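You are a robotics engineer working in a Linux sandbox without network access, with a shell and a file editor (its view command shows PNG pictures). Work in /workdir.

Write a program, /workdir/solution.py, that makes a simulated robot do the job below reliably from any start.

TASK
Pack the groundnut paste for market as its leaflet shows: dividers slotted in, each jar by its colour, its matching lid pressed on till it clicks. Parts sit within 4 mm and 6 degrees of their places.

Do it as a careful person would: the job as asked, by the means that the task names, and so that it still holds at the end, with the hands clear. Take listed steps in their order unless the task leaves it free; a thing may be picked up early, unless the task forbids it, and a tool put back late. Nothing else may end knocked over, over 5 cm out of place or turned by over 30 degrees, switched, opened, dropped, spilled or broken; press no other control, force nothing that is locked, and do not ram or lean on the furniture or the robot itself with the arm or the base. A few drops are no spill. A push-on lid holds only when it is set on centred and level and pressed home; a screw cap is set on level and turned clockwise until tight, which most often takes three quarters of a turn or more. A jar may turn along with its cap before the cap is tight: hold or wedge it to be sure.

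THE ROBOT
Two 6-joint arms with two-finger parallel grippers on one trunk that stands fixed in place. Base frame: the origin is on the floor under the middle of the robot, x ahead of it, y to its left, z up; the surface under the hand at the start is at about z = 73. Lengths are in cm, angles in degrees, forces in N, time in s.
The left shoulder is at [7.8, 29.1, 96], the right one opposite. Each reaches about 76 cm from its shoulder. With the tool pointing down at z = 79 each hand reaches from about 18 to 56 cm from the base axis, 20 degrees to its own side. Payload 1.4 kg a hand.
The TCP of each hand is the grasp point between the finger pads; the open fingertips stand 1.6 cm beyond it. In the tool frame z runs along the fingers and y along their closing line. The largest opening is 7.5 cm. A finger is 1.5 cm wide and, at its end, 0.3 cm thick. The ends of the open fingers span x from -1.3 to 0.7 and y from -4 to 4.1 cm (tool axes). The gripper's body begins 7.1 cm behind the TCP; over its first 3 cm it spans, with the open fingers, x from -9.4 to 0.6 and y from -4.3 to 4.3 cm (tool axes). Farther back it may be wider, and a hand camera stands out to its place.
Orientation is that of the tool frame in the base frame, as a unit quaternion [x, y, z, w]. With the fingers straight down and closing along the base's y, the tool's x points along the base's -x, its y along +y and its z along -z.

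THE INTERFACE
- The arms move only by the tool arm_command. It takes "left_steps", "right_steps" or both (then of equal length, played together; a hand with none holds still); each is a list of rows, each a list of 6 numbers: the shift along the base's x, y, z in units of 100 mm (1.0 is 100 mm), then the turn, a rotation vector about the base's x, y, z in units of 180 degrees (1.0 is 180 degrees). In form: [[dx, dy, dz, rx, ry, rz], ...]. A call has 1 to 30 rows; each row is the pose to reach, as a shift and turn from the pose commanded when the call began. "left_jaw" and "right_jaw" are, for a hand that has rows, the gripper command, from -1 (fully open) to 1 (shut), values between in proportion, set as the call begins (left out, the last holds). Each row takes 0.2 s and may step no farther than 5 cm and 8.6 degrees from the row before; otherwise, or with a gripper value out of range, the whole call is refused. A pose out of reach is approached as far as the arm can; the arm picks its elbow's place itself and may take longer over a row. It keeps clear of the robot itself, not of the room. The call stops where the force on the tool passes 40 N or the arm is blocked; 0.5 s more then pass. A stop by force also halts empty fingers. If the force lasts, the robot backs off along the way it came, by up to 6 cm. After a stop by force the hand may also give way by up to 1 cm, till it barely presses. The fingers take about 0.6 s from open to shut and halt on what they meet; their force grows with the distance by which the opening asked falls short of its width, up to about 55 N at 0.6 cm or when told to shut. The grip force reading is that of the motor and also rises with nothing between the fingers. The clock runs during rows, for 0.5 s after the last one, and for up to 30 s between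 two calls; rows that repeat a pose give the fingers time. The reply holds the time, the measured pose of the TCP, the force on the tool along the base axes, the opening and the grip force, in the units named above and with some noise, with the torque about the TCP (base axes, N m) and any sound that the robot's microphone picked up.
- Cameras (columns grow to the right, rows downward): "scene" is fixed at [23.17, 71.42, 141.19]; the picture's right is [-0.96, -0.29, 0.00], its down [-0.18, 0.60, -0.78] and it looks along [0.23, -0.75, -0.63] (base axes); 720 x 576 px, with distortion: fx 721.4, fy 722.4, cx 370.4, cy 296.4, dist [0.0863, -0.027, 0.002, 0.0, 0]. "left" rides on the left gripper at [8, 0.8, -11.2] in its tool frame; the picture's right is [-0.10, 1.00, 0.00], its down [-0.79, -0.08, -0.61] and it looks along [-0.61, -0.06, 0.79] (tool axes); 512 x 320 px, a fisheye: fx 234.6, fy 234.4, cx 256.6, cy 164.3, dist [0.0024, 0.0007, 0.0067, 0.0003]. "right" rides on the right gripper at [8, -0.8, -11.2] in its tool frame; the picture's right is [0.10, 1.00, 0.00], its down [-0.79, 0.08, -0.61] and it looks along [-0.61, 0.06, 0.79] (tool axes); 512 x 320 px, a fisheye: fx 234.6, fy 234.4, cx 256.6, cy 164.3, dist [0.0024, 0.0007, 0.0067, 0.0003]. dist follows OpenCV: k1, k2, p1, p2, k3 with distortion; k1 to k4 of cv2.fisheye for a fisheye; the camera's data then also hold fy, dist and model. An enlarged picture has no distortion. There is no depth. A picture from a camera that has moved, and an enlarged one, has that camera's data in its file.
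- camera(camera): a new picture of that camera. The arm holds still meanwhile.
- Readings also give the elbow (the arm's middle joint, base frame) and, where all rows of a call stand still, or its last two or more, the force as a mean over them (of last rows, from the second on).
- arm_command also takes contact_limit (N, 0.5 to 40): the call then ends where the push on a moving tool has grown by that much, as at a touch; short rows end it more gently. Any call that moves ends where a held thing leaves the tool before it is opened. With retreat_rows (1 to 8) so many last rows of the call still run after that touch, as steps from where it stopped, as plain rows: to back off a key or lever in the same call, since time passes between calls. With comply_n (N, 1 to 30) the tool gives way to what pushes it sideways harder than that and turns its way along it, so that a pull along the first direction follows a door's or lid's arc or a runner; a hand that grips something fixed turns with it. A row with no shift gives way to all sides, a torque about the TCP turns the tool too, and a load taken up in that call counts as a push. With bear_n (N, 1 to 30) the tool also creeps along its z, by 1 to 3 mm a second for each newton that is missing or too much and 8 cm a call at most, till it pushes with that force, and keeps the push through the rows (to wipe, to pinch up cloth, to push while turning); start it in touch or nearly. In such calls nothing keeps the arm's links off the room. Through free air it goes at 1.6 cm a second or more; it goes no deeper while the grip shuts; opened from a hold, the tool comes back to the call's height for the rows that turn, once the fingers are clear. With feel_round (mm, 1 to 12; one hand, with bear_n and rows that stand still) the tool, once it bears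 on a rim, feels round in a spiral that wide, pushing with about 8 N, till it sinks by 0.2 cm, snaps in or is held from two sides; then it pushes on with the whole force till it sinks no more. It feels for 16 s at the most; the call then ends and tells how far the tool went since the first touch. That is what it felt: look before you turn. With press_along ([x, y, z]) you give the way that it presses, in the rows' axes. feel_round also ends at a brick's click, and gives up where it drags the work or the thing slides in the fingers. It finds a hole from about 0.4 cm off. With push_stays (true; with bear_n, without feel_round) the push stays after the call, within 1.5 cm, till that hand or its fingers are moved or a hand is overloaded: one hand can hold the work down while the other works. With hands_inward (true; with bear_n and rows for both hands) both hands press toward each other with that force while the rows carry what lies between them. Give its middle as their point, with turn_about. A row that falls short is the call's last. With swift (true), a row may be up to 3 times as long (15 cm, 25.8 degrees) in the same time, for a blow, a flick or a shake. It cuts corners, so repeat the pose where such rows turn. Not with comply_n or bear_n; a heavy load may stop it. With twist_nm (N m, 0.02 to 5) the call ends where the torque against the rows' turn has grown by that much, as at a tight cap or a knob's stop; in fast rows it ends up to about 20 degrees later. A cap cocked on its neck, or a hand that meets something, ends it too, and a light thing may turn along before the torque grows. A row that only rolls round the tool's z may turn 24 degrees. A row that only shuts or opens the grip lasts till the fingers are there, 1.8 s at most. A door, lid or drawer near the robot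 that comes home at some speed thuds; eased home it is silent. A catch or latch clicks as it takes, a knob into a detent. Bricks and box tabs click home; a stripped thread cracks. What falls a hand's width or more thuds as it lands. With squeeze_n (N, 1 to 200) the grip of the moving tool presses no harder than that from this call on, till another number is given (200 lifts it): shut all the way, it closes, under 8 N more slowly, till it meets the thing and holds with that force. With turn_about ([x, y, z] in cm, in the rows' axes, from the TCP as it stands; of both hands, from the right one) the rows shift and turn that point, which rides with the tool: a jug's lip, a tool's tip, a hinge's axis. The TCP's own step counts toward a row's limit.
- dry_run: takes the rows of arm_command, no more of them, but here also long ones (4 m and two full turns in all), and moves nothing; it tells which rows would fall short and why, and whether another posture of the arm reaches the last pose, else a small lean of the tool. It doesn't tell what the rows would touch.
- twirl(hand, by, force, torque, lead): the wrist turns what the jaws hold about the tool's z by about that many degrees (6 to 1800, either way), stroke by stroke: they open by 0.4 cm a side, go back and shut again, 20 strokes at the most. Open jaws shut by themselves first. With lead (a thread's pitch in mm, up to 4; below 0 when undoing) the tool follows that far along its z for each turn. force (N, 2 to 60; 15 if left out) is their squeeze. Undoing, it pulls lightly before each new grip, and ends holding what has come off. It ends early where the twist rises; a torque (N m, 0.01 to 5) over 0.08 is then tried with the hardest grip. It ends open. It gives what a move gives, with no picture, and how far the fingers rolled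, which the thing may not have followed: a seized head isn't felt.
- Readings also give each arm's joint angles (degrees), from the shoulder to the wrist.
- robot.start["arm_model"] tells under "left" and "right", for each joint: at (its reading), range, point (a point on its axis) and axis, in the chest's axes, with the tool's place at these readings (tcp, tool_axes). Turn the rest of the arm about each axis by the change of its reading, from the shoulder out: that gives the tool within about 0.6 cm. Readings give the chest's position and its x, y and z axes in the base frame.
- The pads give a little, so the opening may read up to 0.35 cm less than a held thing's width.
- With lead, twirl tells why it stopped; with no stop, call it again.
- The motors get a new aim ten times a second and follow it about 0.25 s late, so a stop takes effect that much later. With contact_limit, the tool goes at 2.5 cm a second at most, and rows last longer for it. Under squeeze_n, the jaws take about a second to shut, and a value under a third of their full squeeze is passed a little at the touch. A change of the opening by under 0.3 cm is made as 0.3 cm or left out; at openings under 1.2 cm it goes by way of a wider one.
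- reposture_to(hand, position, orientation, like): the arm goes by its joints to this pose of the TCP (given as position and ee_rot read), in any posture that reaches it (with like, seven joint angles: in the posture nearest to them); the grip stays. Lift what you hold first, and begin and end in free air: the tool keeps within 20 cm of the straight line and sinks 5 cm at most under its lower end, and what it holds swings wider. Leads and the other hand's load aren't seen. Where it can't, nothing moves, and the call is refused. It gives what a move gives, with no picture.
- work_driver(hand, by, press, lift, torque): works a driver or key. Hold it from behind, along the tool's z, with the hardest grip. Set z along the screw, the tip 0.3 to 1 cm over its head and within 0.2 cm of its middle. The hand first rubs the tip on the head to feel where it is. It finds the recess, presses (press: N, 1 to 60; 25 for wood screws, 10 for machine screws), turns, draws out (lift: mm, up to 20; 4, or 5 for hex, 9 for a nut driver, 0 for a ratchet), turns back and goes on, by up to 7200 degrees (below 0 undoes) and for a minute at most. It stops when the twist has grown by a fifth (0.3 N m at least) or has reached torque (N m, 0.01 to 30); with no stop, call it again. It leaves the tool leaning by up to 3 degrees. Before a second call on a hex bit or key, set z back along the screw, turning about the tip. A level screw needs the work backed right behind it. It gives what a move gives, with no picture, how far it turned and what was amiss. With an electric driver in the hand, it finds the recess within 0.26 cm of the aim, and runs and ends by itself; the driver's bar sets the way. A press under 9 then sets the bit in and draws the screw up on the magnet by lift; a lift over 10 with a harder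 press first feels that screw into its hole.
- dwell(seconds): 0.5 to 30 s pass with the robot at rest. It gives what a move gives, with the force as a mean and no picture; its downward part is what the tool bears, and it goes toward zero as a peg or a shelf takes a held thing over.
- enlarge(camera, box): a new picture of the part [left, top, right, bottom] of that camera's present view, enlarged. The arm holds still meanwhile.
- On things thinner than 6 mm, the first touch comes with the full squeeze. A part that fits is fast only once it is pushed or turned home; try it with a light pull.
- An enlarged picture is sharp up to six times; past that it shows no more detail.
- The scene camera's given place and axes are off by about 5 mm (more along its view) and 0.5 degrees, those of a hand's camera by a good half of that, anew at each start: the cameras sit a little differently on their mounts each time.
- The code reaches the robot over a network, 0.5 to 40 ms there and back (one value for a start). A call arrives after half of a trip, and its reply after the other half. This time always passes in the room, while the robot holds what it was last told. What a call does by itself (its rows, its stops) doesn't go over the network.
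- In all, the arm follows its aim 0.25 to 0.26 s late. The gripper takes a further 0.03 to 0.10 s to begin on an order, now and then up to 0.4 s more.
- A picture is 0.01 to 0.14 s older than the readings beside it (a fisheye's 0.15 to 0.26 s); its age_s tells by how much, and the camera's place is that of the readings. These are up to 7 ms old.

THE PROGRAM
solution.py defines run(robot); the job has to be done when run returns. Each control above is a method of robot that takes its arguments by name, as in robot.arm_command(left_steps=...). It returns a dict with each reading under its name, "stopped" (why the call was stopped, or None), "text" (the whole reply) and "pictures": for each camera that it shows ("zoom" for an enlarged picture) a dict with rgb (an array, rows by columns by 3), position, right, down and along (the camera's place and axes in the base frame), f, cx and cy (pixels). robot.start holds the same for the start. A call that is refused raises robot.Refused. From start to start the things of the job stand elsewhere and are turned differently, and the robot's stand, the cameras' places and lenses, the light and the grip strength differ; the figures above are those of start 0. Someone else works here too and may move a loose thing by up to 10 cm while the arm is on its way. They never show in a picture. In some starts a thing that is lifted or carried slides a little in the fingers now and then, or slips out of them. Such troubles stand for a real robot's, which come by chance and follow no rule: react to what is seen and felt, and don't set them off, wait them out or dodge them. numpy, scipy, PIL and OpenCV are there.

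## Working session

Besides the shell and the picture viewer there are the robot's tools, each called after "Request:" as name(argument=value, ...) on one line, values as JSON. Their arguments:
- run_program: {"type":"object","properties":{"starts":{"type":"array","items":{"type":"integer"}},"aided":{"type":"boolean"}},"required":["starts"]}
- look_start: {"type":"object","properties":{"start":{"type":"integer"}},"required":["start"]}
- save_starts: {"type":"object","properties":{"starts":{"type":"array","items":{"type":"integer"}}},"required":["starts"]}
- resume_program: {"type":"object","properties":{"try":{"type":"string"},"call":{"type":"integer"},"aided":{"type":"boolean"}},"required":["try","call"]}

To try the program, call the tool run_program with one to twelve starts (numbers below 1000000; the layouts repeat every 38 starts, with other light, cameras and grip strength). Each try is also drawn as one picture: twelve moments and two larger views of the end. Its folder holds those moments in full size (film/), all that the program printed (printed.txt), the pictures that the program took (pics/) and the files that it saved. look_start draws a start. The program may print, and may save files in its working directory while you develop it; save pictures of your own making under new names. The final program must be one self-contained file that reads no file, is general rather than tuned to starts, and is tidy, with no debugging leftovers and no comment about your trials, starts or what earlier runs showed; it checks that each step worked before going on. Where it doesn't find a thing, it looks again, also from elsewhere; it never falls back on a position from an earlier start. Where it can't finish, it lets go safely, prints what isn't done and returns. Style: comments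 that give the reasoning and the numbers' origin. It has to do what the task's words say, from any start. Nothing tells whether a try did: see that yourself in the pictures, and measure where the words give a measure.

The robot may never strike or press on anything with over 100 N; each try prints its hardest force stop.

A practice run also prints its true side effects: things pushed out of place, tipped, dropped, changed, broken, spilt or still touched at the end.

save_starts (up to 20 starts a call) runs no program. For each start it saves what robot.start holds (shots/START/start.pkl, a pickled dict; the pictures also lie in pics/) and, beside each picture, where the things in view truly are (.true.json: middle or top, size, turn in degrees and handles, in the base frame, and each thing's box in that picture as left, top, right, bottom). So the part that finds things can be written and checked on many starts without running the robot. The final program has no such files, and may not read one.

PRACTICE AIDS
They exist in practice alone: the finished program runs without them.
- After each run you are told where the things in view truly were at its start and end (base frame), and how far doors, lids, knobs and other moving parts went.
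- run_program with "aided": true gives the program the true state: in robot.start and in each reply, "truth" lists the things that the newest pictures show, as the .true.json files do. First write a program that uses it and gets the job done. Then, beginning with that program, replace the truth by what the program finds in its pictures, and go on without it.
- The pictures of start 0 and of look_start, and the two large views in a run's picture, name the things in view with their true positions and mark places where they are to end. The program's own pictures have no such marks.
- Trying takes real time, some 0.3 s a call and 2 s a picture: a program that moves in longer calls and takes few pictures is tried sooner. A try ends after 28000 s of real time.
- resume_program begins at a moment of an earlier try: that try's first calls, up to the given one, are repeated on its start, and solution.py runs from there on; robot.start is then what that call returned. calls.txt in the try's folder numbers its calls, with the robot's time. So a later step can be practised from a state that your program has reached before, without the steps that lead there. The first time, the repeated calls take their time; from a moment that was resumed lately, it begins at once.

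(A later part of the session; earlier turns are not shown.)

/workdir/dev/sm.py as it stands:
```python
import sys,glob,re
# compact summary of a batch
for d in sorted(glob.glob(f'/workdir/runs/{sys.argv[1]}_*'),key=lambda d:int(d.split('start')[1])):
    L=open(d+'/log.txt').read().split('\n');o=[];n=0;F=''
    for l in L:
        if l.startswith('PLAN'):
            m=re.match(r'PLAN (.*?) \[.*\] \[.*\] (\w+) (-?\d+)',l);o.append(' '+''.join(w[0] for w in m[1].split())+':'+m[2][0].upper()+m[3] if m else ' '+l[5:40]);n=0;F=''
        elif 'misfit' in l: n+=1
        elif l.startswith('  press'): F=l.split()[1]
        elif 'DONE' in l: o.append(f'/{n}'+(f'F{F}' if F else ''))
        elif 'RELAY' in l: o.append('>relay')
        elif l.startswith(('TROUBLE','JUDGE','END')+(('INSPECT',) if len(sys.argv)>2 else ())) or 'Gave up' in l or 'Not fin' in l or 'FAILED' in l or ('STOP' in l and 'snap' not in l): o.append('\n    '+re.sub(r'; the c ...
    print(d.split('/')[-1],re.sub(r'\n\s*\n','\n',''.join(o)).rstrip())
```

```bash
cd /workdir/dev; python3 sm.py 050 | cut -c1-260 | head -80
```

```text
050_start0  ld:L26/5 sd:L19/5 sd:L12/6 rj:L26
    TROUBLE DROP 1 red jar 53. 11. 88. lean 0
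    TROUBLE dropped deliver 2490 stand_in 2042 arrive 1922 travel 2773 call 192
    TROUBLE found j40. 26. 73. j64. 27. 73. f 71. -11.  78. true 54.8 8.5 78.3 59
    TROUBLE the red jar on its side is not where it was <genexpr> 2585 advance 2542 set_right 2389 size_up 2360 call 251
    TROUBLE found j40. 26. 73. j64. 27. 73. f 71. -11.  78. true 54.8 8.5 78.3 59
    TROUBLE the red jar on its side is not where it was <genexpr> 2585 advance 2542 set_right 2389 size_up 2360 call 315
    TROUBLE found j40. 26. 73. j64. 27. 73. f 71. -11.  78. true 54.8 8.5 78.3 59
    TROUBLE the red jar on its side is not where it was <genexpr> 2585 advance 2542 set_right 2389 size_up 2360 call 379
    TROUBLE found j40. 26. 73. j64. 27. 73. f 71. -11.  78. true 54.8 8.5 78.3 59
    TROUBLE the red jar on its side is not where it was <genexpr> 2585 advance 2542 set_right 2389 size_up 2360 call 442
    TROUBLE found j40. 26. 73. j64. 27. 73. f 70. -12.  78. true 54.8 8.5 78.3 59
    TROUBLE the red jar on its side is not where it was <genexpr> 2585 advance 2542 set_right 2389 size_up 2360 call 503
    TROUBLE found j40. 26. 73. j64. 27. 73. f 70. -11.  78. true 54.8 8.5 78.3 59
    TROUBLE the red jar on its side is not where it was <genexpr> 2585 advance 2542 set_right 2389 size_up 2360 call 569
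    TROUBLE found j40. 26. 73. j64. 27. 73. f 71. -11.  78. true 54.8 8.5 78.3 59
    TROUBLE the red jar on its side is not where it was <genexpr> 2585 advance 2542 set_right 2389 size_up 2360 call 631
    TROUBLE found j40. 26. 73. j64. 27. 73. f 71. -11.  78. true 54.8 8.5 78.3 59
    suf:R52
    TROUBLE the red jar on its side is not where it was set_right 2398 grip 1726 look 1717 sight 1149 call 699
    TROUBLE found j40. 26. 73. j64. 27. 73. f 70. -12.  78. true 54.8 8.5 78.3 59
    TROUBLE the red jar on its side is not where it was <genexpr> 2585 advance 2542 set_right 2389 size_up 2360 call 763
    TROUBLE found j40. 26. 73. j64. 27. 73. f 71. -11.  78. true 54.8 8.5 78.3 59
    suf:R52
    TROUBLE the red jar on its side is not where it was set_right 2398 grip 1726 look 1717 sight 1149 call 833
    TROUBLE found j40. 26. 73. j64. 27. 73. f 71. -11.  78. true 54.8 8.5 78.3 59
    TROUBLE the red jar on its side is not where it was <genexpr> 2585 advance 2542 set_right 2389 size_up 2360 call 895
    PRINT Gave up on the step of the red jars. Not done: red jars yellow jars
050_start1  ld:R12/26 sd:R12/5 sd:R12/5 rj:L37
    SOUND/STOP  stopped in row 11 left hand: the force on the tool passed its limit at 46 N the readings are from after the stop 516.8 call 270
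    TROUBLE the left arm was stopped: stopped in row 11 left hand: the force on the tool passed its limit at 46 N the readings are from after the stop travel 2767 glide 953 _p 2671 play 923 call 270
   /6 rj:R32
    TROUBLE the right arm was stopped: out of reach travel 2767 glide 953 _p 2671 play 923 call 316
    TROUBLE the crate is not where it was stand_in 2042 arrive 1923 look 1901 sight_crate 1126 call 322
    TROUBLE found c 60. -15.  73. l71. -4. 73. r34. -6. 73. true 48.9 -19.9 78.1 68
    TROUBLE the crate is not where it was deliver 2490 stand_in 2049 look 1901 sight_crate 1126 call 369
    TROUBLE found c 60. -16.  73. l71. -4. 73. r34. -6. 73. true 51.5 -16.1 86.4 54
    TROUBLE the crate is not where it was deliver 2490 stand_in 2049 look 1901 sight_crate 1126 call 408
    TROUBLE found c 59. -16.  73. l71. -4. 73. r34. -6. 73. true 51.1 -16.6 86.9 53
   /15 rj:R32/5 yj:R32/5 yj:R19
    TROUBLE the yellow jar is not where it was take 1773 grip 1726 look 1717 sight 1149 call 547
    TROUBLE found j46.  1. 73. j48. 16. 73. true 
    yj:R19/5 yj:L12>relay yj:R19/5
050_start4  ld:L12/5 sd:L12/6 sd:L12/9 rj:L12
    TROUBLE DROP 1 red jar 32. 23. 88. lean 0
    SOUND/STOP heard: thud None 430.8 call 222
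    TROUBLE dropped deliver 2490 stand_in 2042 arrive 1922 travel 2773 call 223
    TROUBLE found j51. 27. 73. j55. 36. 73. j29. 22. 73. true 
    rj:L12/5 rj:L19
    TROUBLE the red jar is not where it was take 1773 grip 1726 look 1717 sight 1149 call 299
    TROUBLE found j51. 27. 73. j27. 31. 73. true 
    rj:L19/6 rj:L19
    TROUBLE DROP 2 red jar 51. 27. 87. lean 0
    TROUBLE dropped deliver 2490 stand_in 2042 arrive 1922 travel 2773 call 363
    TROUBLE found j48. 28. 73. true 
    rj:L19
    SOUND/STOP  stopped in row 11 left hand: the force on the tool passed its limit at 64 N the readings are from after the stop 770.2 call 403
    TROUBLE the left arm was stopped: stopped in row 11 left hand: the force on the tool passed its limit at 64 N the readings are from after the stop travel 2767 glide 953 _p 2671 play 923 call 403
    TROUBLE the crate has moved by 6 cm and 7 degrees deliver 2490 stand_in 2042 arrive 1923 look 1904 call 409
   /6 d:R34/0 yj:L19/5 yj:L12
    TROUBLE DROP 4 yellow jar 39. 26. 88. lean 0
    SOUND/STOP heard: thud None 1007.5 call 514
    TROUBLE dropped deliver 2490 stand_in 2042 arrive 1922 travel 2773 call 515
    TROUBLE found j42. 26. 73. j46. 36. 73. true 
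    yj:L19/5 yj:L12
    SOUND/STOP  stopped in row 11 left hand: the force on the tool passed its limit at 66 N the readings are from after the stop 1153.1 call 593
    TROUBLE the left arm was stopped: stopped in row 11 left hand: the force on the tool passed its limit at 66 N the readings are from after the stop travel 2767 glide 953 _p 2671 play 923 call 593
    TROUBLE the yellow jar does not enter its cell <genexpr> 2585 advance 2538 deliver 2490 stand_in 2044 call 647
    TROUBLE the yellow jar sticks 1.5 cm over its place <genexpr> 2585 advance 2538 deliver 2490 stand_in 2053 call 700
    TROUBLE the yellow jar sticks 2.7 cm over its place <genexpr> 2585 advance 2538 deliver 2490 stand_in 2053 call 723
    TROUBLE the yellow jar does not enter its cell <genexpr> 2585 advance 2538 deliver 2490 stand_in 2044 call 771
    TROUBLE the yellow jar does not enter its cell <genexpr> 2585 advance 2538 deliver 2490 stand_in 2044 call 815
    TROUBLE the yellow jar does not enter its cell <genexpr> 2585 advance 2538 deliver 2490 stand_in 2044 call 859
    TROUBLE the yellow jar does not enter its cell <genexpr> 2585 advance 2538 deliver 2490 stand_in 2044 call 903
    TROUBLE the yellow jar does not enter its cell <genexpr> 2585 advance 2538 deliver 2490 stand_in 2044 call 948
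    TROUBLE the yellow jar does not enter its cell <genexpr> 2585 advance 2538 deliver 2490 stand_in 2044 call 992
    TROUBLE the yellow jar does not enter its cell <genexpr> 2585 advance 2538 deliver 2490 stand_in 2044 call 1037
    PRINT Gave up on the step of the yellow jars. Not done: yellow jars
050_start5  ld:L12/8 sd:L12/6 sd:L12/8 rj:L19
    TROUBLE a move was refused: row 29 steps farther than a row can; nothing moved travel 2767 glide 953 _p 2671 play 915 call 215
```

```bash
cd /workdir; sed -n '2760,2775p' solution.py | cut -c1-160; grep -n -B14 "call 403" runs/050_start4/log.txt | head -40 | cut -c1-200; sed -n '398,404p' runs/050_start4/calls.txt | cut -c1-300
```

```text
    P=[];g=arm.glide;arm.glide=lambda poses,**k:P.extend(poses);_travel(arm,goal);del arm.glide
    path=arm.rows(P,2.5);k=min(int(_rng.integers(3,8)),len(path)-2);mode=_rng.choice([0,0,1,1])
    if mode:
        T=forward(arm.side,path[k]+arm.offsets);a=_rng.uniform(25,75);ax=toward(_rng.uniform(0,360))
        for s in (1,.8,.6,.4,.2,0):
            G=raised(twist(np.r_[ax*a*s,0,0,0],T[:3,3]),2*s)
            if arm.slack(G)>3 and lowest(arm,G)>CRUISE-1: break
        arm.play(path[:k]);arm.glide([G]);rest=[arm.rest]*6
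    else: arm.play(path[:k]);rest=path[k:]+path[-1:]*3;s=a=0
    log('TROUBLE DROP',_DROPS[0],arm.held,arm.tool[:3,3].round(),'lean',round(a*s))
    try: arm.play(rest,opening=6.3)
    except Stopped: pass
    arm.jaws(7.5,rows=8)
    raise Stopped('dropped')
_find=find_again
def find_again(b,t):
215-    [129] crate0 score 0.82 n 780 z 1.5 [-0.48  0.24  0.15  0.07 -0.11 -0.01]
216-    [130] red jar score 0.14 n 48 z 3.3 [ 2.72 -2.34  0.    0.09 -1.81  1.12]
217-  places red jar 2.9j3(48,28) 0.0f1(65,1)
218-TROUBLE found ['j[48. 28. 73.]'] true []
219-PLAN red jar [48.04 27.73] [0.  3.3] left 19 0.0 -3 0.5 call 387
220-    [131] red jar score 0.58 n 158 z 0.3 [-0.04  0.04  0.    0.14  0.22  0.02]
221-    [132] yellow jar score 0.74 n 30 z 0.7 [ 0.03 -0.05  0.    0.07 -0.29  0.17]
222-    [133] yellow jar score 0.65 n 167 z 0.4 [ 0.04  0.11  0.   -0.06 -0.06 -0.1 ]
223-    [134] yellow jar score 0.65 n 159 z 0.5 [-0.05  0.1   0.   -0.05 -0.13 -0.12]
224-    [135] red jar score 0.60 n 151 z 0.4 [ 0.03  0.08  0.    0.04 -0.1  -0.01]
225-    [136] red jar score 0.63 n 151 z 0.3 [ 0.03 -0.05  0.    0.03  0.02 -0.01]
226-  take miss [ 0.25 -0.03  0.22]
227-  grip 5.24
228-    [137] held red jar score 0.71 n 139 z 0.2 [ 0.   -0.01  0.    0.01 -0.01  0.01]
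229:  SOUND/STOP [] stopped in row 11 (left hand): the force on the tool passed its limit at 64 N (the readings are from after the stop); the commanded pose is now the measured one 770.2 call 403
230-PRINT Trouble: the left arm was stopped: stopped in row 11 (left hand): the force on the tool passed its limit at 64 N (the readings are from after the stop); the commanded pose is now the measure
231:TROUBLE the left arm was stopped: stopped in row 11 (left hand): the force on the tool passed its limit at 64 N (the readings are from after the stop); the commanded pose is now the measured one [
398 761.6 s arm_command
399 764.9 s arm_command
400 765.6 s arm_command
401 765.7 s enlarge
402 767.6 s arm_command
403 770.2 s arm_command
404 775.2 s arm_command
```

```bash
cd /workdir/runs; ls | sed 's/_start.*//' | sort | uniq -c | tail -22 | awk '{printf "%s:%s ",$2,$1}'; echo; grep -H "thud" 0[34]*/log.txt | grep -v "^050" | cut -c1-120
```

```text
029:6 030:4 031:1 032:1 033:8 034:1 035:1 036:1 037:1 038:8 039:12 040:1 041:1 042:1 043:1 044:1 045:1 046:6 047:7 048:8 049:8 050:8 
030_start24/log.txt:  SOUND/STOP ['heard: thud, thud'] None 718.9 call 332
033_start25/log.txt:  SOUND/STOP ['heard: thud, thud'] None 1541.0 call 770
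042_start18/log.txt:  SOUND/STOP ['heard: thud'] None 1187.0 call 623
```

```bash
cd /workdir/runs; grep -H "^TROUBLE" 04[0-9]*/log.txt | grep -v "DROP\|dropped\|found" | sed 's/\/log.txt:TROUBLE//; s/[][(),]//g; s/'"'"'//g' | cut -c1-170 | awk '{k=$1; c[k]++; if(c[k]<=3) print}' | head -70
```

```text
042_start18 the crate has moved by 3 cm and 9 degrees slot_in 1941 <genexpr> 1941 stir 1876 look 1825 call 305
042_start18 the short divider stands 0.7 cm too high advance 2428 deliver 2371 slot_in 1943 finish 1893 call 404
042_start18 the crate has moved by 4 cm and 2 degrees deliver 2371 slot_in 1938 enter 1869 look 1825 call 584
046_start21 the left arm was stopped: stopped in row 7 left hand: the held thing left the tool; the commanded pose is now the measured one take 1718 ease 948 _p 2578 play
046_start23 the red lid needs another hold <genexpr> 2492 advance 2457 take 1714 grip 1678 call 513
046_start28 the yellow jar is not where it was take 1714 grip 1684 look 1661 sight 1119 call 373
046_start30 the red lid needs another hold <genexpr> 2492 advance 2457 take 1714 grip 1678 call 512
047_start18 the yellow lid needs another hold fetch_far_thing 2351 carry_aside 2317 take 1714 grip 1678 call 197
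047_start18 the yellow jar needs another hold <genexpr> 2492 advance 2457 take 1714 grip 1678 call 345
047_start18 the fingers closed to 4.58 cm on the yellow jar <genexpr> 2492 advance 2457 take 1714 grip 1702 call 363
047_start20 the left arm was stopped: stopped in row 7 left hand: the held thing left the tool; the commanded pose is now the measured one take 1718 ease 948 _p 2578 play
047_start26 the long divider needs another hold <genexpr> 2492 advance 2457 take 1714 grip 1678 call 78
047_start26 a long divider is out of reach pack 2492 <genexpr> 2492 advance 2456 choose 2375 call 190
047_start26 a long divider is out of reach pack 2492 <genexpr> 2492 advance 2456 choose 2375 call 192
047_start37 the left arm was stopped: out of reach grip 1683 ease 948 _p 2578 play 904 call 681
047_start37 the left arm was stopped: out of reach grip 1683 ease 948 _p 2578 play 904 call 690
047_start37 the left arm was stopped: out of reach grip 1686 ease 948 _p 2578 play 904 call 702
048_start15 the red jar is not where it was take 1732 grip 1702 look 1677 sight 1121 call 251
048_start15 the crate is not where it was arrive 1892 lower 1904 look 1860 sight_crate 1098 call 701
048_start15 the crate is not to be seen pack 2536 recover 2526 find_again 1620 spot_crate 1453 call 744
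048_start18 the yellow lid needs another hold <genexpr> 2537 advance 2500 take 1732 grip 1694 call 694
048_start25 the yellow lid needs another hold <genexpr> 2537 advance 2500 take 1732 grip 1694 call 751
048_start26 the fingers closed to 4.58 cm on the yellow jar <genexpr> 2537 advance 2500 take 1732 grip 1719 call 451
048_start26 the fingers closed to 4.58 cm on the yellow jar <genexpr> 2537 advance 2500 take 1732 grip 1719 call 486
048_start37 the left arm was stopped: out of reach grip 1701 ease 948 _p 2623 play 904 call 647
049_start107 the crate is not where it was straighten 2488 centre 2027 look 1868 sight_crate 1106 call 895
049_start107 the left arm was stopped: stopped in row 8 left hand: the held thing left the tool; the commanded pose is now the measured one recover 2528 ease 955 _p 2631 
049_start87 the fingers closed to 0.0 cm on the red jar <genexpr> 2545 advance 2508 take 1740 grip 1727 call 298
049_start87 the right arm was stopped: out of reach take 1744 ease 955 _p 2631 play 911 call 495
049_start87 the right arm was stopped: out of reach recover 2528 ease 955 _p 2631 play 911 call 497
049_start89 the yellow jar needs another hold fetch_far_thing 2402 carry_aside 2368 take 1740 grip 1702 call 229
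049_start89 the yellow jar is not where it was advance 2506 fetch_far_thing 2402 drag 2304 sight 1129 call 243
049_start89 the yellow jar on its side is not where it was <genexpr> 2545 advance 2503 stand_up 2337 size_up 2327 call 284
049_start91 the right arm was stopped: stopped in row 9 right hand: the held thing left the tool; the commanded pose is now the measured one travel 1398 glide 941 _p 2631
049_start91 the left arm was stopped: stopped in row 6 left hand: the held thing left the tool; the commanded pose is now the measured one travel 1398 glide 941 _p 2631 p
049_start91 the yellow jar on its side is not where it was <genexpr> 2545 advance 2503 stand_up 2337 size_up 2327 call 622
```

```bash
cd /workdir/dev; cp -r src src_bak9; ./mk.sh dbg.py; cat mk.sh
```

```text
#!/bin/bash
cd /workdir/dev; cat src/*.py "$@" > ../solution.py; python3 -m py_compile ../solution.py
```

Request:
run_program(starts=[125,127,129,116,132,138,139,140,145,147,150,151], aided=true)

```text
start 125: the program ran to its end; ended at 2006 s after 1035 calls; force stops 0; side effects: none; picture: runs/051_start125/film.png
truly, at the start (base frame, cm): market crate middle [50.4, 2.1, 75.3], turned 1.0 degrees; long divider middle [31.3, 14.6, 75.6], turned -84.0 degrees; short divider middle [23.0, 13.7, 75.6], turned -84.0 degrees; short divider middle [27.2, 14.1, 75.6], turned -84.0 degrees; smooth paste jar middle [60.6, 15.8, 76.1], turned 70.0 degrees; smooth paste jar middle [43.8, 31.1, 76.1], turned -75.0 degrees; smooth paste jar middle [39.8, 18.7, 76.1], turned 27.0 degrees; crunchy paste jar middle [63.2, 28.1, 76.1], turned 171.0 degrees; crunchy paste jar middle [54.4, 26.1, 76.1], turned 110.0 degrees; crunchy paste jar middle [33.0, 29.8, 76.1], turned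 63.0 degrees; jar lid middle [59.9, -23.6, 73.8], turned 120.0 degrees; jar lid middle [34.7, -0.8, 73.8], turned -2.0 degrees; jar lid middle [26.5, -16.1, 73.8], turned 31.0 degrees; jar lid middle [54.2, -12.2, 73.8], turned 54.0 degrees; jar lid middle [38.2, -22.1, 73.8], turned -128.0 degrees; jar lid middle [22.8, -0.7, 73.8], turned -4.0 degrees
truly, at the end (base frame, cm): market crate middle [49.0, 4.6, 75.3], turned 1.0 degrees; long divider middle [49.0, 4.7, 75.6], turned 1.0 degrees; short divider middle [45.7, 4.6, 75.6], turned -89.0 degrees; short divider middle [52.3, 4.8, 75.6], turned -89.0 degrees; smooth paste jar middle [55.7, 1.4, 76.9], turned 35.0 degrees; smooth paste jar middle [49.1, 1.4, 76.9], turned -134.0 degrees; smooth paste jar middle [42.6, 1.2, 76.9], turned -1.0 degrees; crunchy paste jar middle [55.6, 7.9, 76.9], turned 123.0 degrees; crunchy paste jar middle [49.0, 7.8, 76.9], turned 60.0 degrees; crunchy paste jar middle [42.3, 8.0, 76.9], turned 15.0 degrees; jar lid middle [49.1, 1.4, 79.6], turned 162.0 degrees; jar lid middle [55.7, 1.4, 79.6], turned -18.0 degrees; jar lid middle [42.6, 1.2, 79.6], turned 69.0 degrees; jar lid middle [42.3, 8.0, 79.6], turned 80.0 degrees; jar lid middle [49.0, 7.9, 79.7], turned -71.0 degrees; jar lid middle [55.6, 7.9, 79.6], turned 14.0 degrees
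The crate is packed.

start 127: the program ran to its end; ended at 1522 s after 783 calls; force stops 0; side effects: none; picture: runs/051_start127/film.png
truly, at the start (base frame, cm): market crate middle [55.5, 6.7, 75.3], turned -87.0 degrees; long divider middle [41.9, 5.9, 75.6], turned -98.0 degrees; short divider middle [33.6, 7.0, 75.6], turned -98.0 degrees; short divider middle [37.7, 6.5, 75.6], turned -98.0 degrees; smooth paste jar middle [70.3, 8.2, 76.1], turned 66.0 degrees; smooth paste jar middle [67.2, 23.8, 76.1], turned 35.0 degrees; smooth paste jar middle [37.7, 21.8, 76.1], turned -55.0 degrees; crunchy paste jar middle [68.5, 33.0, 76.1], turned 133.0 degrees; crunchy paste jar middle [50.3, 23.1, 76.1], turned -89.0 degrees; crunchy paste jar middle [47.3, 31.7, 76.1], turned 77.0 degrees; jar lid middle [72.5, -25.9, 73.8], turned -154.0 degrees; jar lid middle [55.7, -14.4, 73.8], turned 20.0 degrees; jar lid middle [42.5, -20.2, 73.8], turned 12.0 degrees; jar lid middle [70.0, -7.4, 73.8], turned -32.0 degrees; jar lid middle [59.3, -24.9, 73.8], turned -95.0 degrees; jar lid middle [45.5, -12.2, 73.8], turned -81.0 degrees
truly, at the end (base frame, cm): market crate middle [56.1, 6.3, 75.3], turned -88.0 degrees; long divider middle [56.1, 6.3, 75.6], turned -88.0 degrees; short divider middle [56.2, 3.0, 75.6], turned 2.0 degrees; short divider middle [56.1, 9.6, 75.6], turned 2.0 degrees; smooth paste jar middle [69.1, 10.1, 75.6], turned 45.0 degrees; smooth paste jar middle [67.2, 23.8, 76.1], turned 35.0 degrees; smooth paste jar middle [37.7, 21.8, 76.1], turned -55.0 degrees; crunchy paste jar middle [68.5, 33.0, 76.1], turned 133.0 degrees; crunchy paste jar middle [50.3, 23.1, 76.1], turned -89.0 degrees; crunchy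 paste jar middle [47.3, 31.7, 76.1], turned 77.0 degrees; jar lid middle [72.5, -25.9, 73.8], turned -154.0 degrees; jar lid middle [55.7, -14.4, 73.8], turned 20.0 degrees; jar lid middle [42.5, -20.2, 73.8], turned 12.0 degrees; jar lid middle [70.0, -7.4, 73.8], turned -32.0 degrees; jar lid middle [59.3, -24.9, 73.8], turned -95.0 degrees; jar lid middle [45.5, -12.2, 73.8], turned -81.0 degrees
Trouble: the yellow jar needs another hold.
Trouble: the yellow jar is not where it was.
Trouble: the left arm was stopped: out of reach.
Trouble: the yellow jar on its side needs another hold.
Trouble: the yellow jar on its side can't be taken where it lies.
Trouble: the yellow jar is not where it was.
Trouble: the yellow jar on its side is not where it was.
Trouble: the yellow jar on its side is not where it was.
Trouble: the yellow jar on its side is not where it was.
Trouble: the yellow jar on its side can't be taken where it lies.
Trouble: the yellow jar on its side is not where it was.
Trouble: the yellow jar on its side is not where it was.
Gave up on the step of the red jars. Not done: red jars, yellow jars, red lids, yellow lids

start 129: the program ran to its end; ended at 2146 s after 1043 calls; force stops 0; side effects: none; picture: runs/051_start129/film.png
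truly, at the start (base frame, cm): market crate middle [61.0, -0.6, 75.3], turned 174.0 degrees; long divider middle [41.5, 2.0, 75.6], turned -75.0 degrees; short divider middle [33.4, -0.2, 75.6], turned -75.0 degrees; short divider middle [37.5, 0.9, 75.6], turned -75.0 degrees; smooth paste jar middle [63.2, 16.4, 76.1], turned -128.0 degrees; smooth paste jar middle [53.9, 26.9, 76.1], turned -80.0 degrees; smooth paste jar middle [42.0, 18.5, 76.1], turned -86.0 degrees; crunchy paste jar middle [67.0, 28.1, 76.1], turned -33.0 degrees; crunchy paste jar middle [54.3, 16.0, 76.1], turned -101.0 degrees; crunchy paste jar middle [40.4, 27.0, 76.1], turned -73.0 degrees; jar lid middle [71.4, -28.6, 73.8], turned -129.0 degrees; jar lid middle [54.4, -20.0, 73.8], turned 23.0 degrees; jar lid middle [40.3, -25.1, 73.8], turned 40.0 degrees; jar lid middle [63.3, -19.9, 73.8], turned 12.0 degrees; jar lid middle [54.4, -29.8, 73.8], turned 14.0 degrees; jar lid middle [43.9, -12.6, 73.8], turned -3.0 degrees
truly, at the end (base frame, cm): market crate middle [58.3, 0.0, 75.3], turned 156.0 degrees; long divider middle [58.3, 0.0, 75.6], turned -24.0 degrees; short divider middle [61.3, -1.4, 75.6], turned -114.0 degrees; short divider middle [55.3, 1.3, 75.6], turned -114.0 degrees; smooth paste jar middle [59.7, 2.9, 76.9], turned -137.0 degrees; smooth paste jar middle [65.9, 0.3, 76.9], turned -171.0 degrees; smooth paste jar middle [53.6, 5.8, 76.9], turned -93.0 degrees; crunchy paste jar middle [63.0, -5.6, 76.9], turned -102.0 degrees; crunchy paste jar middle [50.9, -0.2, 76.9], turned -151.0 degrees; crunchy paste jar middle [57.0, -2.9, 76.9], turned -126.0 degrees; jar lid middle [65.9, 0.3, 79.6], turned -91.0 degrees; jar lid middle [59.7, 2.9, 79.6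], turned 44.0 degrees; jar lid middle [53.6, 5.8, 79.6], turned 41.0 degrees; jar lid middle [57.0, -2.9, 79.6], turned 40.0 degrees; jar lid middle [63.0, -5.6, 79.6], turned 126.0 degrees; jar lid middle [50.9, -0.2, 79.6], turned 7.0 degrees
Trouble: the red lid needs another hold.
The crate is packed.

start 116: the program ran to its end; ended at 2238 s after 1127 calls; force stops 0; side effects: none; picture: runs/051_start116/film.png
truly, at the start (base frame, cm): market crate middle [55.8, -10.1, 75.3], turned -89.0 degrees; long divider middle [45.2, -8.3, 75.6], turned -89.0 degrees; short divider middle [36.8, -8.4, 75.6], turned -89.0 degrees; short divider middle [41.0, -8.3, 75.6], turned -89.0 degrees; smooth paste jar middle [67.3, 6.6, 76.1], turned -162.0 degrees; smooth paste jar middle [55.5, 17.1, 76.1], turned -84.0 degrees; smooth paste jar middle [42.0, 7.7, 76.1], turned -59.0 degrees; crunchy paste jar middle [69.7, 16.1, 76.1], turned -168.0 degrees; crunchy paste jar middle [58.8, 8.0, 76.1], turned -75.0 degrees; crunchy paste jar middle [46.4, 16.7, 76.1], turned -51.0 degrees; jar lid middle [68.7, -34.7, 73.8], turned 174.0 degrees; jar lid middle [55.8, -26.2, 73.8], turned -1.0 degrees; jar lid middle [40.5, -34.0, 73.8], turned -1.0 degrees; jar lid middle [68.9, -23.6, 73.8], turned -20.0 degrees; jar lid middle [58.6, -33.9, 73.8], turned 94.0 degrees; jar lid middle [38.6, -23.2, 73.8], turned 176.0 degrees
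truly, at the end (base frame, cm): market crate middle [50.8, -18.9, 75.3], turned -79.0 degrees; long divider middle [50.9, -19.0, 75.6], turned -79.0 degrees; short divider middle [51.5, -22.2, 75.6], turned -170.0 degrees; short divider middle [50.2, -15.7, 75.6], turned -169.0 degrees; smooth paste jar middle [48.8, -26.0, 76.9], turned 115.0 degrees; smooth paste jar middle [46.4, -13.2, 76.9], turned -112.0 degrees; smooth paste jar middle [47.6, -19.7, 76.9], turned -94.0 degrees; crunchy paste jar middle [52.9, -11.8, 76.9], turned -153.0 degrees; crunchy paste jar middle [55.2, -24.8, 76.9], turned -106.0 degrees; crunchy paste jar middle [54.0, -18.4, 76.9], turned -49.0 degrees; jar lid middle [46.4, -13.2, 79.6], turned 151.0 degrees; jar lid middle [48.8, -26.0, 79.6], turned 103.0 degrees; jar lid middle [47.6, -19.7, 79.6], turned -36.0 degrees; jar lid middle [52.9, -11.8, 79.6], turned -55.0 degrees; jar lid middle [55.2, -24.8, 79.6], turned 146.0 degrees; jar lid middle [54.0, -18.4, 79.7], turned 147.0 degrees
Trouble: the right arm was stopped: out of reach.
Trouble: the crate is not where it was.
The crate is packed.

start 132: the program ran to its end; ended at 1930 s after 962 calls; force stops 0; side effects: none; picture: runs/051_start132/film.png
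truly, at the start (base frame, cm): market crate middle [54.6, 6.5, 75.3], turned -90.0 degrees; long divider middle [42.0, 1.2, 75.6], turned -71.0 degrees; short divider middle [34.1, -1.5, 75.6], turned -71.0 degrees; short divider middle [38.0, -0.2, 75.6], turned -71.0 degrees; smooth paste jar middle [68.3, 9.6, 76.1], turned 159.0 degrees; smooth paste jar middle [54.5, 31.9, 76.1], turned -85.0 degrees; smooth paste jar middle [38.3, 20.9, 76.1], turned -137.0 degrees; crunchy paste jar middle [63.5, 25.6, 76.1], turned -39.0 degrees; crunchy paste jar middle [50.9, 23.3, 76.1], turned -96.0 degrees; crunchy paste jar middle [39.4, 31.2, 76.1], turned 168.0 degrees; jar lid middle [74.8, -23.7, 73.8], turned 113.0 degrees; jar lid middle [68.5, -2.3, 73.8], turned -179.0 degrees; jar lid middle [38.1, -24.4, 73.8], turned -109.0 degrees; jar lid middle [61.7, -12.2, 73.8], turned -149.0 degrees; jar lid middle [58.9, -21.0, 73.8], turned -161.0 degrees; jar lid middle [40.6, -15.7, 73.8], turned 75.0 degrees
truly, at the end (base frame, cm): market crate middle [53.9, 7.0, 75.3], turned -91.0 degrees; long divider middle [54.0, 7.0, 75.6], turned -91.0 degrees; short divider middle [53.9, 3.8, 75.6], turned -1.0 degrees; short divider middle [54.0, 10.4, 75.6], turned -1.0 degrees; smooth paste jar middle [50.7, 13.6, 76.9], turned 146.0 degrees; smooth paste jar middle [50.8, 7.1, 76.9], turned -140.0 degrees; smooth paste jar middle [50.4, 0.6, 76.9], turned -164.0 degrees; crunchy paste jar middle [57.3, 0.3, 76.9], turned -77.0 degrees; crunchy paste jar middle [57.3, 7.1, 76.9], turned -103.0 degrees; crunchy paste jar middle [57.1, 13.5, 76.9], turned 112.0 degrees; jar lid middle [50.8, 7.1, 79.6], turned 142.0 degrees; jar lid middle [50.7, 13.6, 79.6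], turned -167.0 degrees; jar lid middle [50.4, 0.6, 79.6], turned -94.0 degrees; jar lid middle [57.3, 0.3, 79.6], turned -157.0 degrees; jar lid middle [57.1, 13.5, 79.7], turned -98.0 degrees; jar lid middle [57.3, 7.1, 79.6], turned 105.0 degrees
Trouble: the left arm was stopped: stopped in row 5 (left hand): the held thing left the tool; the commanded pose is now the measured one.
Trouble: the yellow lid is not where it was.
The crate is packed.

start 138: the program ran to its end; ended at 1904 s after 900 calls; force stops 0; side effects: none; picture: runs/051_start138/film.png
truly, at the start (base frame, cm): market crate middle [59.5, 4.3, 75.3], turned 161.0 degrees; long divider middle [40.5, 7.9, 75.6], turned -79.0 degrees; short divider middle [32.2, 6.3, 75.6], turned -79.0 degrees; short divider middle [36.3, 7.1, 75.6], turned -79.0 degrees; smooth paste jar middle [65.6, 24.5, 76.1], turned -103.0 degrees; smooth paste jar middle [54.5, 31.9, 76.1], turned -85.0 degrees; smooth paste jar middle [42.6, 23.1, 76.1], turned -71.0 degrees; crunchy paste jar middle [66.3, 33.1, 76.1], turned -162.0 degrees; crunchy paste jar middle [54.3, 19.3, 76.1], turned -7.0 degrees; crunchy paste jar middle [44.1, 32.8, 76.1], turned -66.0 degrees; jar lid middle [77.4, -18.4, 73.8], turned -131.0 degrees; jar lid middle [52.5, -11.5, 73.8], turned -8.0 degrees; jar lid middle [46.5, -23.4, 73.8], turned 159.0 degrees; jar lid middle [64.1, -13.2, 73.8], turned 42.0 degrees; jar lid middle [59.8, -22.2, 73.8], turned -21.0 degrees; jar lid middle [42.8, -11.1, 73.8], turned 100.0 degrees
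truly, at the end (base frame, cm): market crate middle [52.6, 2.9, 75.3], turned 145.0 degrees; long divider middle [52.5, 2.9, 75.6], turned -35.0 degrees; short divider middle [55.2, 0.9, 75.6], turned -125.0 degrees; short divider middle [49.8, 4.8, 75.6], turned -125.0 degrees; smooth paste jar middle [60.3, 1.9, 76.9], turned -131.0 degrees; smooth paste jar middle [54.2, 5.8, 76.9], turned -96.0 degrees; smooth paste jar middle [48.9, 9.3, 76.9], turned -58.0 degrees; crunchy paste jar middle [56.2, -4.0, 76.9], turned 157.0 degrees; crunchy paste jar middle [50.6, 0.1, 76.9], turned -59.0 degrees; crunchy paste jar middle [45.1, 3.8, 76.9], turned -127.0 degrees; jar lid middle [58.2, 1.5, 79.3], turned -119.0 degrees; jar lid middle [48.9, 9.3, 79.6], turned 6.0 degrees; jar lid middle [54.2, 5.8, 79.6], turned -93.0 degrees; jar lid middle [56.2, -4.0, 79.6], turned 33.0 degrees; jar lid middle [45.1, 3.8, 79.6], turned 19.0 degrees; jar lid middle [50.6, 0.1, 79.6], turned 93.0 degrees
Trouble: the left arm was stopped: stopped in row 6 (left hand): the held thing left the tool; the commanded pose is now the measured one.
Trouble: the yellow lid does not snap.
Trouble: the yellow lid needs another hold.
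Trouble: the crate is not where it was.
Trouble: a yellow lid is out of reach.
Trouble: a yellow lid is out of reach.
Trouble: a yellow lid is out of reach.
Trouble: a yellow lid is out of reach.
Trouble: a yellow lid is out of reach.
Trouble: a yellow lid is out of reach.
Trouble: a yellow lid is out of reach.
Trouble: a yellow lid is out of reach.
Trouble: a yellow lid is out of reach.
Gave up on the step of the yellow lids. Not done: yellow lids

start 139: the program ran to its end; ended at 2080 s after 1015 calls; force stops 0; side effects: none; picture: runs/051_start139/film.png
truly, at the start (base frame, cm): market crate middle [58.7, -4.7, 75.3], turned -171.0 degrees; long divider middle [40.2, -3.1, 75.6], turned -82.0 degrees; short divider middle [31.9, -4.2, 75.6], turned -82.0 degrees; short divider middle [36.1, -3.6, 75.6], turned -82.0 degrees; smooth paste jar middle [69.5, 9.6, 76.1], turned -110.0 degrees; smooth paste jar middle [58.4, 22.9, 76.1], turned -174.0 degrees; smooth paste jar middle [37.5, 12.1, 76.1], turned -89.0 degrees; crunchy paste jar middle [70.0, 19.5, 76.1], turned 23.0 degrees; crunchy paste jar middle [47.4, 10.9, 76.1], turned -111.0 degrees; crunchy paste jar middle [57.8, 13.8, 76.1], turned -76.0 degrees; jar lid middle [63.7, -31.6, 73.8], turned 39.0 degrees; jar lid middle [57.0, -20.2, 73.8], turned 18.0 degrees; jar lid middle [35.6, -33.9, 73.8], turned 28.0 degrees; jar lid middle [66.7, -19.9, 73.8], turned 165.0 degrees; jar lid middle [49.0, -31.2, 73.8], turned 143.0 degrees; jar lid middle [40.9, -18.3, 73.8], turned -175.0 degrees
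truly, at the end (base frame, cm): market crate middle [51.8, -2.8, 75.3], turned -157.0 degrees; long divider middle [51.9, -2.8, 75.6], turned -157.0 degrees; short divider middle [54.9, -1.6, 75.6], turned -66.0 degrees; short divider middle [48.8, -4.2, 75.6], turned -67.0 degrees; smooth paste jar middle [56.7, 2.8, 76.9], turned -111.0 degrees; smooth paste jar middle [50.7, 0.2, 76.9], turned 157.0 degrees; smooth paste jar middle [44.4, -2.6, 76.9], turned -80.0 degrees; crunchy paste jar middle [59.3, -3.3, 76.9], turned 0.0 degrees; crunchy paste jar middle [53.1, -5.8, 76.9], turned -171.0 degrees; crunchy paste jar middle [47.0, -8.5, 76.9], turned -78.0 degrees; jar lid middle [56.7, 2.8, 79.6], turned 97.0 degrees; jar lid middle [50.7, 0.2, 79.6], turned 40.0 degrees; jar lid middle [44.4, -2.6, 79.6], turned 90.0 degrees; jar lid middle [59.3, -3.3, 79.6], turned -179.0 degrees; jar lid middle [53.1, -5.8, 79.6], turned -151.0 degrees; jar lid middle [47.0, -8.5, 79.6], turned -167.0 degrees
The crate is packed.

start 140: the program ran to its end; ended at 2100 s after 720 calls; force stops 0; side effects: none; picture: runs/051_start140/film.png
truly, at the start (base frame, cm): market crate middle [61.5, 6.5, 75.3], turned -90.0 degrees; long divider middle [48.4, 5.7, 75.6], turned -97.0 degrees; short divider middle [40.1, 6.7, 75.6], turned -97.0 degrees; short divider middle [44.3, 6.2, 75.6], turned -97.0 degrees; smooth paste jar middle [75.5, 12.2, 76.1], turned -71.0 degrees; smooth paste jar middle [56.9, 29.6, 76.1], turned -80.0 degrees; smooth paste jar middle [41.1, 23.3, 76.1], turned 37.0 degrees; crunchy paste jar middle [70.9, 28.3, 76.1], turned 150.0 degrees; crunchy paste jar middle [60.4, 22.0, 76.1], turned 92.0 degrees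; crunchy paste jar middle [40.4, 33.3, 76.1], turned 86.0 degrees; jar lid middle [70.6, -20.4, 73.8], turned -146.0 degrees; jar lid middle [63.0, -11.6, 73.8], turned -10.0 degrees; jar lid middle [45.0, -24.3, 73.8], turned 77.0 degrees; jar lid middle [75.0, -2.7, 73.8], turned 90.0 degrees; jar lid middle [56.7, -24.2, 73.8], turned 68.0 degrees; jar lid middle [50.5, -10.0, 73.8], turned -50.0 degrees
truly, at the end (base frame, cm): market crate middle [59.1, 10.0, 75.3], turned -105.0 degrees; long divider middle [59.0, 10.1, 75.6], turned -105.0 degrees; short divider middle [58.3, 6.9, 75.6], turned 165.0 degrees; short divider middle [60.0, 13.3, 75.6], turned -15.0 degrees; smooth paste jar middle [57.5, 17.4, 76.9], turned -19.0 degrees; smooth paste jar middle [55.8, 11.1, 76.9], turned -99.0 degrees; smooth paste jar middle [54.1, 4.8, 76.9], turned 0.0 degrees; crunchy paste jar middle [60.8, 2.7, 76.9], turned 145.0 degrees; crunchy paste jar middle [64.3, 15.7, 76.9], turned 60.0 degrees; crunchy paste jar middle [61.9, 9.3, 76.9], turned -76.0 degrees; jar lid middle [70.6, -20.4, 73.8], turned -146.0 degrees; jar lid middle [63.0, -11.6, 73.8], turned -10.0 degrees; jar lid middle [45.0, -24.3, 73.8], turned 77.0 degrees; jar lid middle [75.0, -2.7, 73.8], turned 90.0 degrees; jar lid middle [62.0, 9.3, 79.7], turned 118.0 degrees; jar lid middle [64.3, 15.7, 79.6], turned -16.0 degrees
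Trouble: the crate has moved by 3 cm and 3 degrees.
Trouble: a red lid is out of reach.
Trouble: a red lid is out of reach.
Trouble: a red lid is out of reach.
Trouble: a red lid is out of reach.
Trouble: a red lid is out of reach.
Trouble: a red lid is out of reach.
Trouble: a red lid is out of reach.
Trouble: a red lid is out of reach.
Trouble: a red lid is out of reach.
Trouble: a red lid is out of reach.
Trouble: a red lid is out of reach.
Trouble: a red lid is out of reach.
Gave up on the step of the red lids. Not done: red lids, yellow lids

start 145: the program ran to its end; ended at 2434 s after 1192 calls; force stops 1, the hardest at 40 N; side effects: none; picture: runs/051_start145/film.png
truly, at the start (base frame, cm): market crate middle [56.5, 6.5, 75.3], turned -90.0 degrees; long divider middle [39.4, 6.0, 75.6], turned -91.0 degrees; short divider middle [31.0, 6.2, 75.6], turned -91.0 degrees; short divider middle [35.2, 6.1, 75.6], turned -91.0 degrees; smooth paste jar middle [67.2, 23.6, 76.1], turned -102.0 degrees; smooth paste jar middle [50.8, 32.3, 76.1], turned 35.0 degrees; smooth paste jar middle [43.0, 22.0, 76.1], turned -62.0 degrees; crunchy paste jar middle [60.0, 32.5, 76.1], turned -99.0 degrees; crunchy paste jar middle [54.8, 22.2, 76.1], turned -78.0 degrees; crunchy paste jar middle [36.2, 31.2, 76.1], turned 70.0 degrees; jar lid middle [69.0, -14.5, 73.8], turned 74.0 degrees; jar lid middle [53.9, -9.6, 73.8], turned 23.0 degrees; jar lid middle [42.4, -18.7, 73.8], turned 33.0 degrees; jar lid middle [69.5, 1.7, 73.8], turned 6.0 degrees; jar lid middle [60.3, -23.6, 73.8], turned -19.0 degrees; jar lid middle [35.0, -9.3, 73.8], turned 1.0 degrees
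truly, at the end (base frame, cm): market crate middle [50.3, 8.5, 75.3], turned -89.0 degrees; long divider middle [50.2, 8.5, 75.6], turned -89.0 degrees; short divider middle [50.2, 5.3, 75.6], turned 1.0 degrees; short divider middle [50.2, 11.8, 75.6], turned 1.0 degrees; smooth paste jar middle [46.6, 15.4, 76.9], turned -137.0 degrees; smooth paste jar middle [47.1, 2.0, 76.9], turned -12.0 degrees; smooth paste jar middle [46.9, 8.7, 76.9], turned -67.0 degrees; crunchy paste jar middle [53.4, 1.8, 76.9], turned -128.0 degrees; crunchy paste jar middle [53.8, 15.5, 76.9], turned -64.0 degrees; crunchy paste jar middle [53.2, 8.7, 76.9], turned 22.0 degrees; jar lid middle [69.9, -22.5, 73.8], turned 73.0 degrees; jar lid middle [53.9, -9.6, 73.8], turned 23.0 degrees; jar lid middle [42.4, -18.7, 73.8], turned 33.0 degrees; jar lid middle [36.2, -4.4, 73.8], turned -56.0 degrees; jar lid middle [53.4, 1.8, 79.6], turned -2.0 degrees; jar lid middle [53.2, 8.7, 79.7], turned 31.0 degrees
Trouble: the red lid does not go on its jar.
Trouble: the red lid does not go on its jar.
Trouble: the crate is not where it was.
Trouble: the crate is not where it was.
Trouble: the crate is not where it was.
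Trouble: the crate is not where it was.
Trouble: the crate is not where it was.
Trouble: the crate is not where it was.
Trouble: the crate is not where it was.
Trouble: the crate is not where it was.
Trouble: the crate is not where it was.
Trouble: the crate is not where it was.
Gave up on the step of the red lids. Not done: red lids, yellow lids

start 147: the program ran to its end; ended at 2258 s after 1069 calls; force stops 0; side effects: none; picture: runs/051_start147/film.png
truly, at the start (base frame, cm): market crate middle [60.3, 6.0, 75.3], turned -85.0 degrees; long divider middle [46.5, 5.1, 75.6], turned -79.0 degrees; short divider middle [38.2, 3.6, 75.6], turned -79.0 degrees; short divider middle [42.4, 4.4, 75.6], turned -79.0 degrees; smooth paste jar middle [68.6, 23.4, 76.1], turned 94.0 degrees; smooth paste jar middle [54.5, 31.9, 76.1], turned -85.0 degrees; smooth paste jar middle [43.4, 20.5, 76.1], turned 12.0 degrees; crunchy paste jar middle [63.3, 32.3, 76.1], turned -60.0 degrees; crunchy paste jar middle [54.8, 23.0, 76.1], turned -73.0 degrees; crunchy paste jar middle [35.5, 31.0, 76.1], turned -46.0 degrees; jar lid middle [77.1, -16.5, 73.8], turned -49.0 degrees; jar lid middle [54.3, -10.3, 73.8], turned 6.0 degrees; jar lid middle [36.1, -14.7, 73.8], turned -167.0 degrees; jar lid middle [67.9, -11.6, 73.8], turned -4.0 degrees; jar lid middle [56.0, -20.8, 73.8], turned 149.0 degrees; jar lid middle [45.8, -13.4, 73.8], turned -20.0 degrees
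truly, at the end (base frame, cm): market crate middle [55.9, 8.4, 75.3], turned -77.0 degrees; long divider middle [55.9, 8.4, 75.6], turned -77.0 degrees; short divider middle [55.1, 11.6, 75.6], turned 13.0 degrees; short divider middle [56.6, 5.2, 75.6], turned 13.0 degrees; smooth paste jar middle [54.1, 1.2, 76.9], turned 59.0 degrees; smooth paste jar middle [51.3, 14.1, 76.9], turned -116.0 degrees; smooth paste jar middle [52.7, 7.7, 76.9], turned 1.0 degrees; crunchy paste jar middle [60.5, 2.6, 76.9], turned -89.0 degrees; crunchy paste jar middle [57.8, 15.5, 76.9], turned -87.0 degrees; crunchy paste jar middle [59.2, 9.2, 76.9], turned -76.0 degrees; jar lid middle [54.1, 1.2, 79.6], turned -22.0 degrees; jar lid middle [51.3, 14.1, 79.6], turned 33.0 degrees; jar lid middle [52.7, 7.7, 79.6], turned -135.0 degrees; jar lid middle [60.5, 2.6, 79.6], turned -9.0 degrees; jar lid middle [57.8, 15.5, 79.6], turned -146.0 degrees; jar lid middle [59.2, 9.2, 79.6], turned 7.0 degrees
Trouble: the left arm was stopped: stopped in row 7 (left hand): the held thing left the tool; the commanded pose is now the measured one.
The crate is packed.

start 150: the program ran to its end; ended at 1860 s after 927 calls; force stops 0; side effects: none; picture: runs/051_start150/film.png
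truly, at the start (base frame, cm): market crate middle [56.0, -5.0, 75.3], turned -89.0 degrees; long divider middle [40.7, 4.0, 75.6], turned -105.0 degrees; short divider middle [32.6, 6.2, 75.6], turned -105.0 degrees; short divider middle [36.6, 5.1, 75.6], turned -105.0 degrees; smooth paste jar middle [69.1, 8.8, 76.1], turned 19.0 degrees; smooth paste jar middle [56.8, 22.8, 76.1], turned -5.0 degrees; smooth paste jar middle [49.8, 12.4, 76.1], turned -126.0 degrees; crunchy paste jar middle [69.5, 17.6, 76.1], turned 68.0 degrees; crunchy paste jar middle [59.0, 11.3, 76.1], turned 1.0 degrees; crunchy paste jar middle [45.7, 23.0, 76.1], turned -59.0 degrees; jar lid middle [72.5, -33.5, 73.8], turned -118.0 degrees; jar lid middle [53.4, -20.7, 73.8], turned -5.0 degrees; jar lid middle [44.8, -32.9, 73.8], turned 45.0 degrees; jar lid middle [68.4, -24.0, 73.8], turned 160.0 degrees; jar lid middle [55.4, -32.4, 73.8], turned 17.0 degrees; jar lid middle [38.5, -14.1, 73.8], turned -8.0 degrees
truly, at the end (base frame, cm): market crate middle [53.2, -5.5, 75.3], turned -89.0 degrees; long divider middle [53.2, -5.5, 75.6], turned -89.0 degrees; short divider middle [53.3, -2.1, 75.6], turned -179.0 degrees; short divider middle [53.3, -8.7, 75.6], turned -179.0 degrees; smooth paste jar middle [49.8, -12.2, 76.9], turned -12.0 degrees; smooth paste jar middle [50.0, 1.1, 76.9], turned -43.0 degrees; smooth paste jar middle [49.7, -5.5, 76.9], turned -141.0 degrees; crunchy paste jar middle [56.3, -5.4, 76.9], turned 35.0 degrees; crunchy paste jar middle [56.4, 1.3, 76.9], turned -21.0 degrees; crunchy paste jar middle [56.6, -12.0, 76.9], turned -87.0 degrees; jar lid middle [50.0, 1.1, 79.6], turned -75.0 degrees; jar lid middle [49.8, -12.2, 79.6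], turned -63.0 degrees; jar lid middle [49.7, -5.5, 79.7], turned 68.0 degrees; jar lid middle [56.4, 1.3, 79.6], turned -174.0 degrees; jar lid middle [56.4, -5.4, 79.7], turned 44.0 degrees; jar lid middle [56.6, -12.0, 79.6], turned -57.0 degrees
The crate is packed.

start 151: the program ran to its end; ended at 1639 s after 829 calls; force stops 0; side effects: none; picture: runs/051_start151/film.png
truly, at the start (base frame, cm): market crate middle [48.1, 5.8, 75.3], turned -86.0 degrees; long divider middle [34.8, 4.4, 75.6], turned -104.0 degrees; short divider middle [26.7, 6.4, 75.6], turned -104.0 degrees; short divider middle [30.7, 5.4, 75.6], turned -104.0 degrees; smooth paste jar middle [55.4, 24.6, 76.1], turned -101.0 degrees; smooth paste jar middle [47.1, 31.2, 76.1], turned 174.0 degrees; smooth paste jar middle [33.3, 22.7, 76.1], turned 70.0 degrees; crunchy paste jar middle [68.0, 36.2, 76.1], turned -71.0 degrees; crunchy paste jar middle [47.2, 22.2, 76.1], turned -96.0 degrees; crunchy paste jar middle [37.5, 31.6, 76.1], turned -60.0 degrees; jar lid middle [57.8, -23.7, 73.8], turned -148.0 degrees; jar lid middle [43.8, -12.8, 73.8], turned 34.0 degrees; jar lid middle [24.1, -8.2, 73.8], turned -8.0 degrees; jar lid middle [53.0, -13.4, 73.8], turned -79.0 degrees; jar lid middle [34.0, -22.2, 73.8], turned -48.0 degrees; jar lid middle [32.8, -12.0, 73.8], turned 0.0 degrees
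truly, at the end (base frame, cm): market crate middle [45.7, 7.1, 75.3], turned -84.0 degrees; long divider middle [45.7, 7.1, 75.6], turned -84.0 degrees; short divider middle [46.1, 3.8, 75.6], turned -174.0 degrees; short divider middle [45.4, 10.5, 75.6], turned 6.0 degrees; smooth paste jar middle [41.8, 13.3, 76.9], turned -123.0 degrees; smooth paste jar middle [43.1, 0.1, 76.9], turned 131.0 degrees; smooth paste jar middle [42.3, 6.6, 76.9], turned 48.0 degrees; crunchy paste jar middle [49.9, 0.9, 76.9], turned -111.0 degrees; crunchy paste jar middle [48.4, 13.9, 76.9], turned -116.0 degrees; crunchy paste jar middle [49.0, 7.4, 76.9], turned -117.0 degrees; jar lid middle [42.3, 6.6, 79.6], turned -111.0 degrees; jar lid middle [43.1, 0.1, 79.6], turned 22.0 degrees; jar lid middle [41.8, 13.3, 79.6], turned 25.0 degrees; jar lid middle [49.9, 0.9, 79.6], turned -65.0 degrees; jar lid middle [49.0, 7.4, 79.6], turned 17.0 degrees; jar lid middle [48.4, 13.9, 79.6], turned 61.0 degrees
Trouble: the left arm was stopped: out of reach.
The crate is packed.
```

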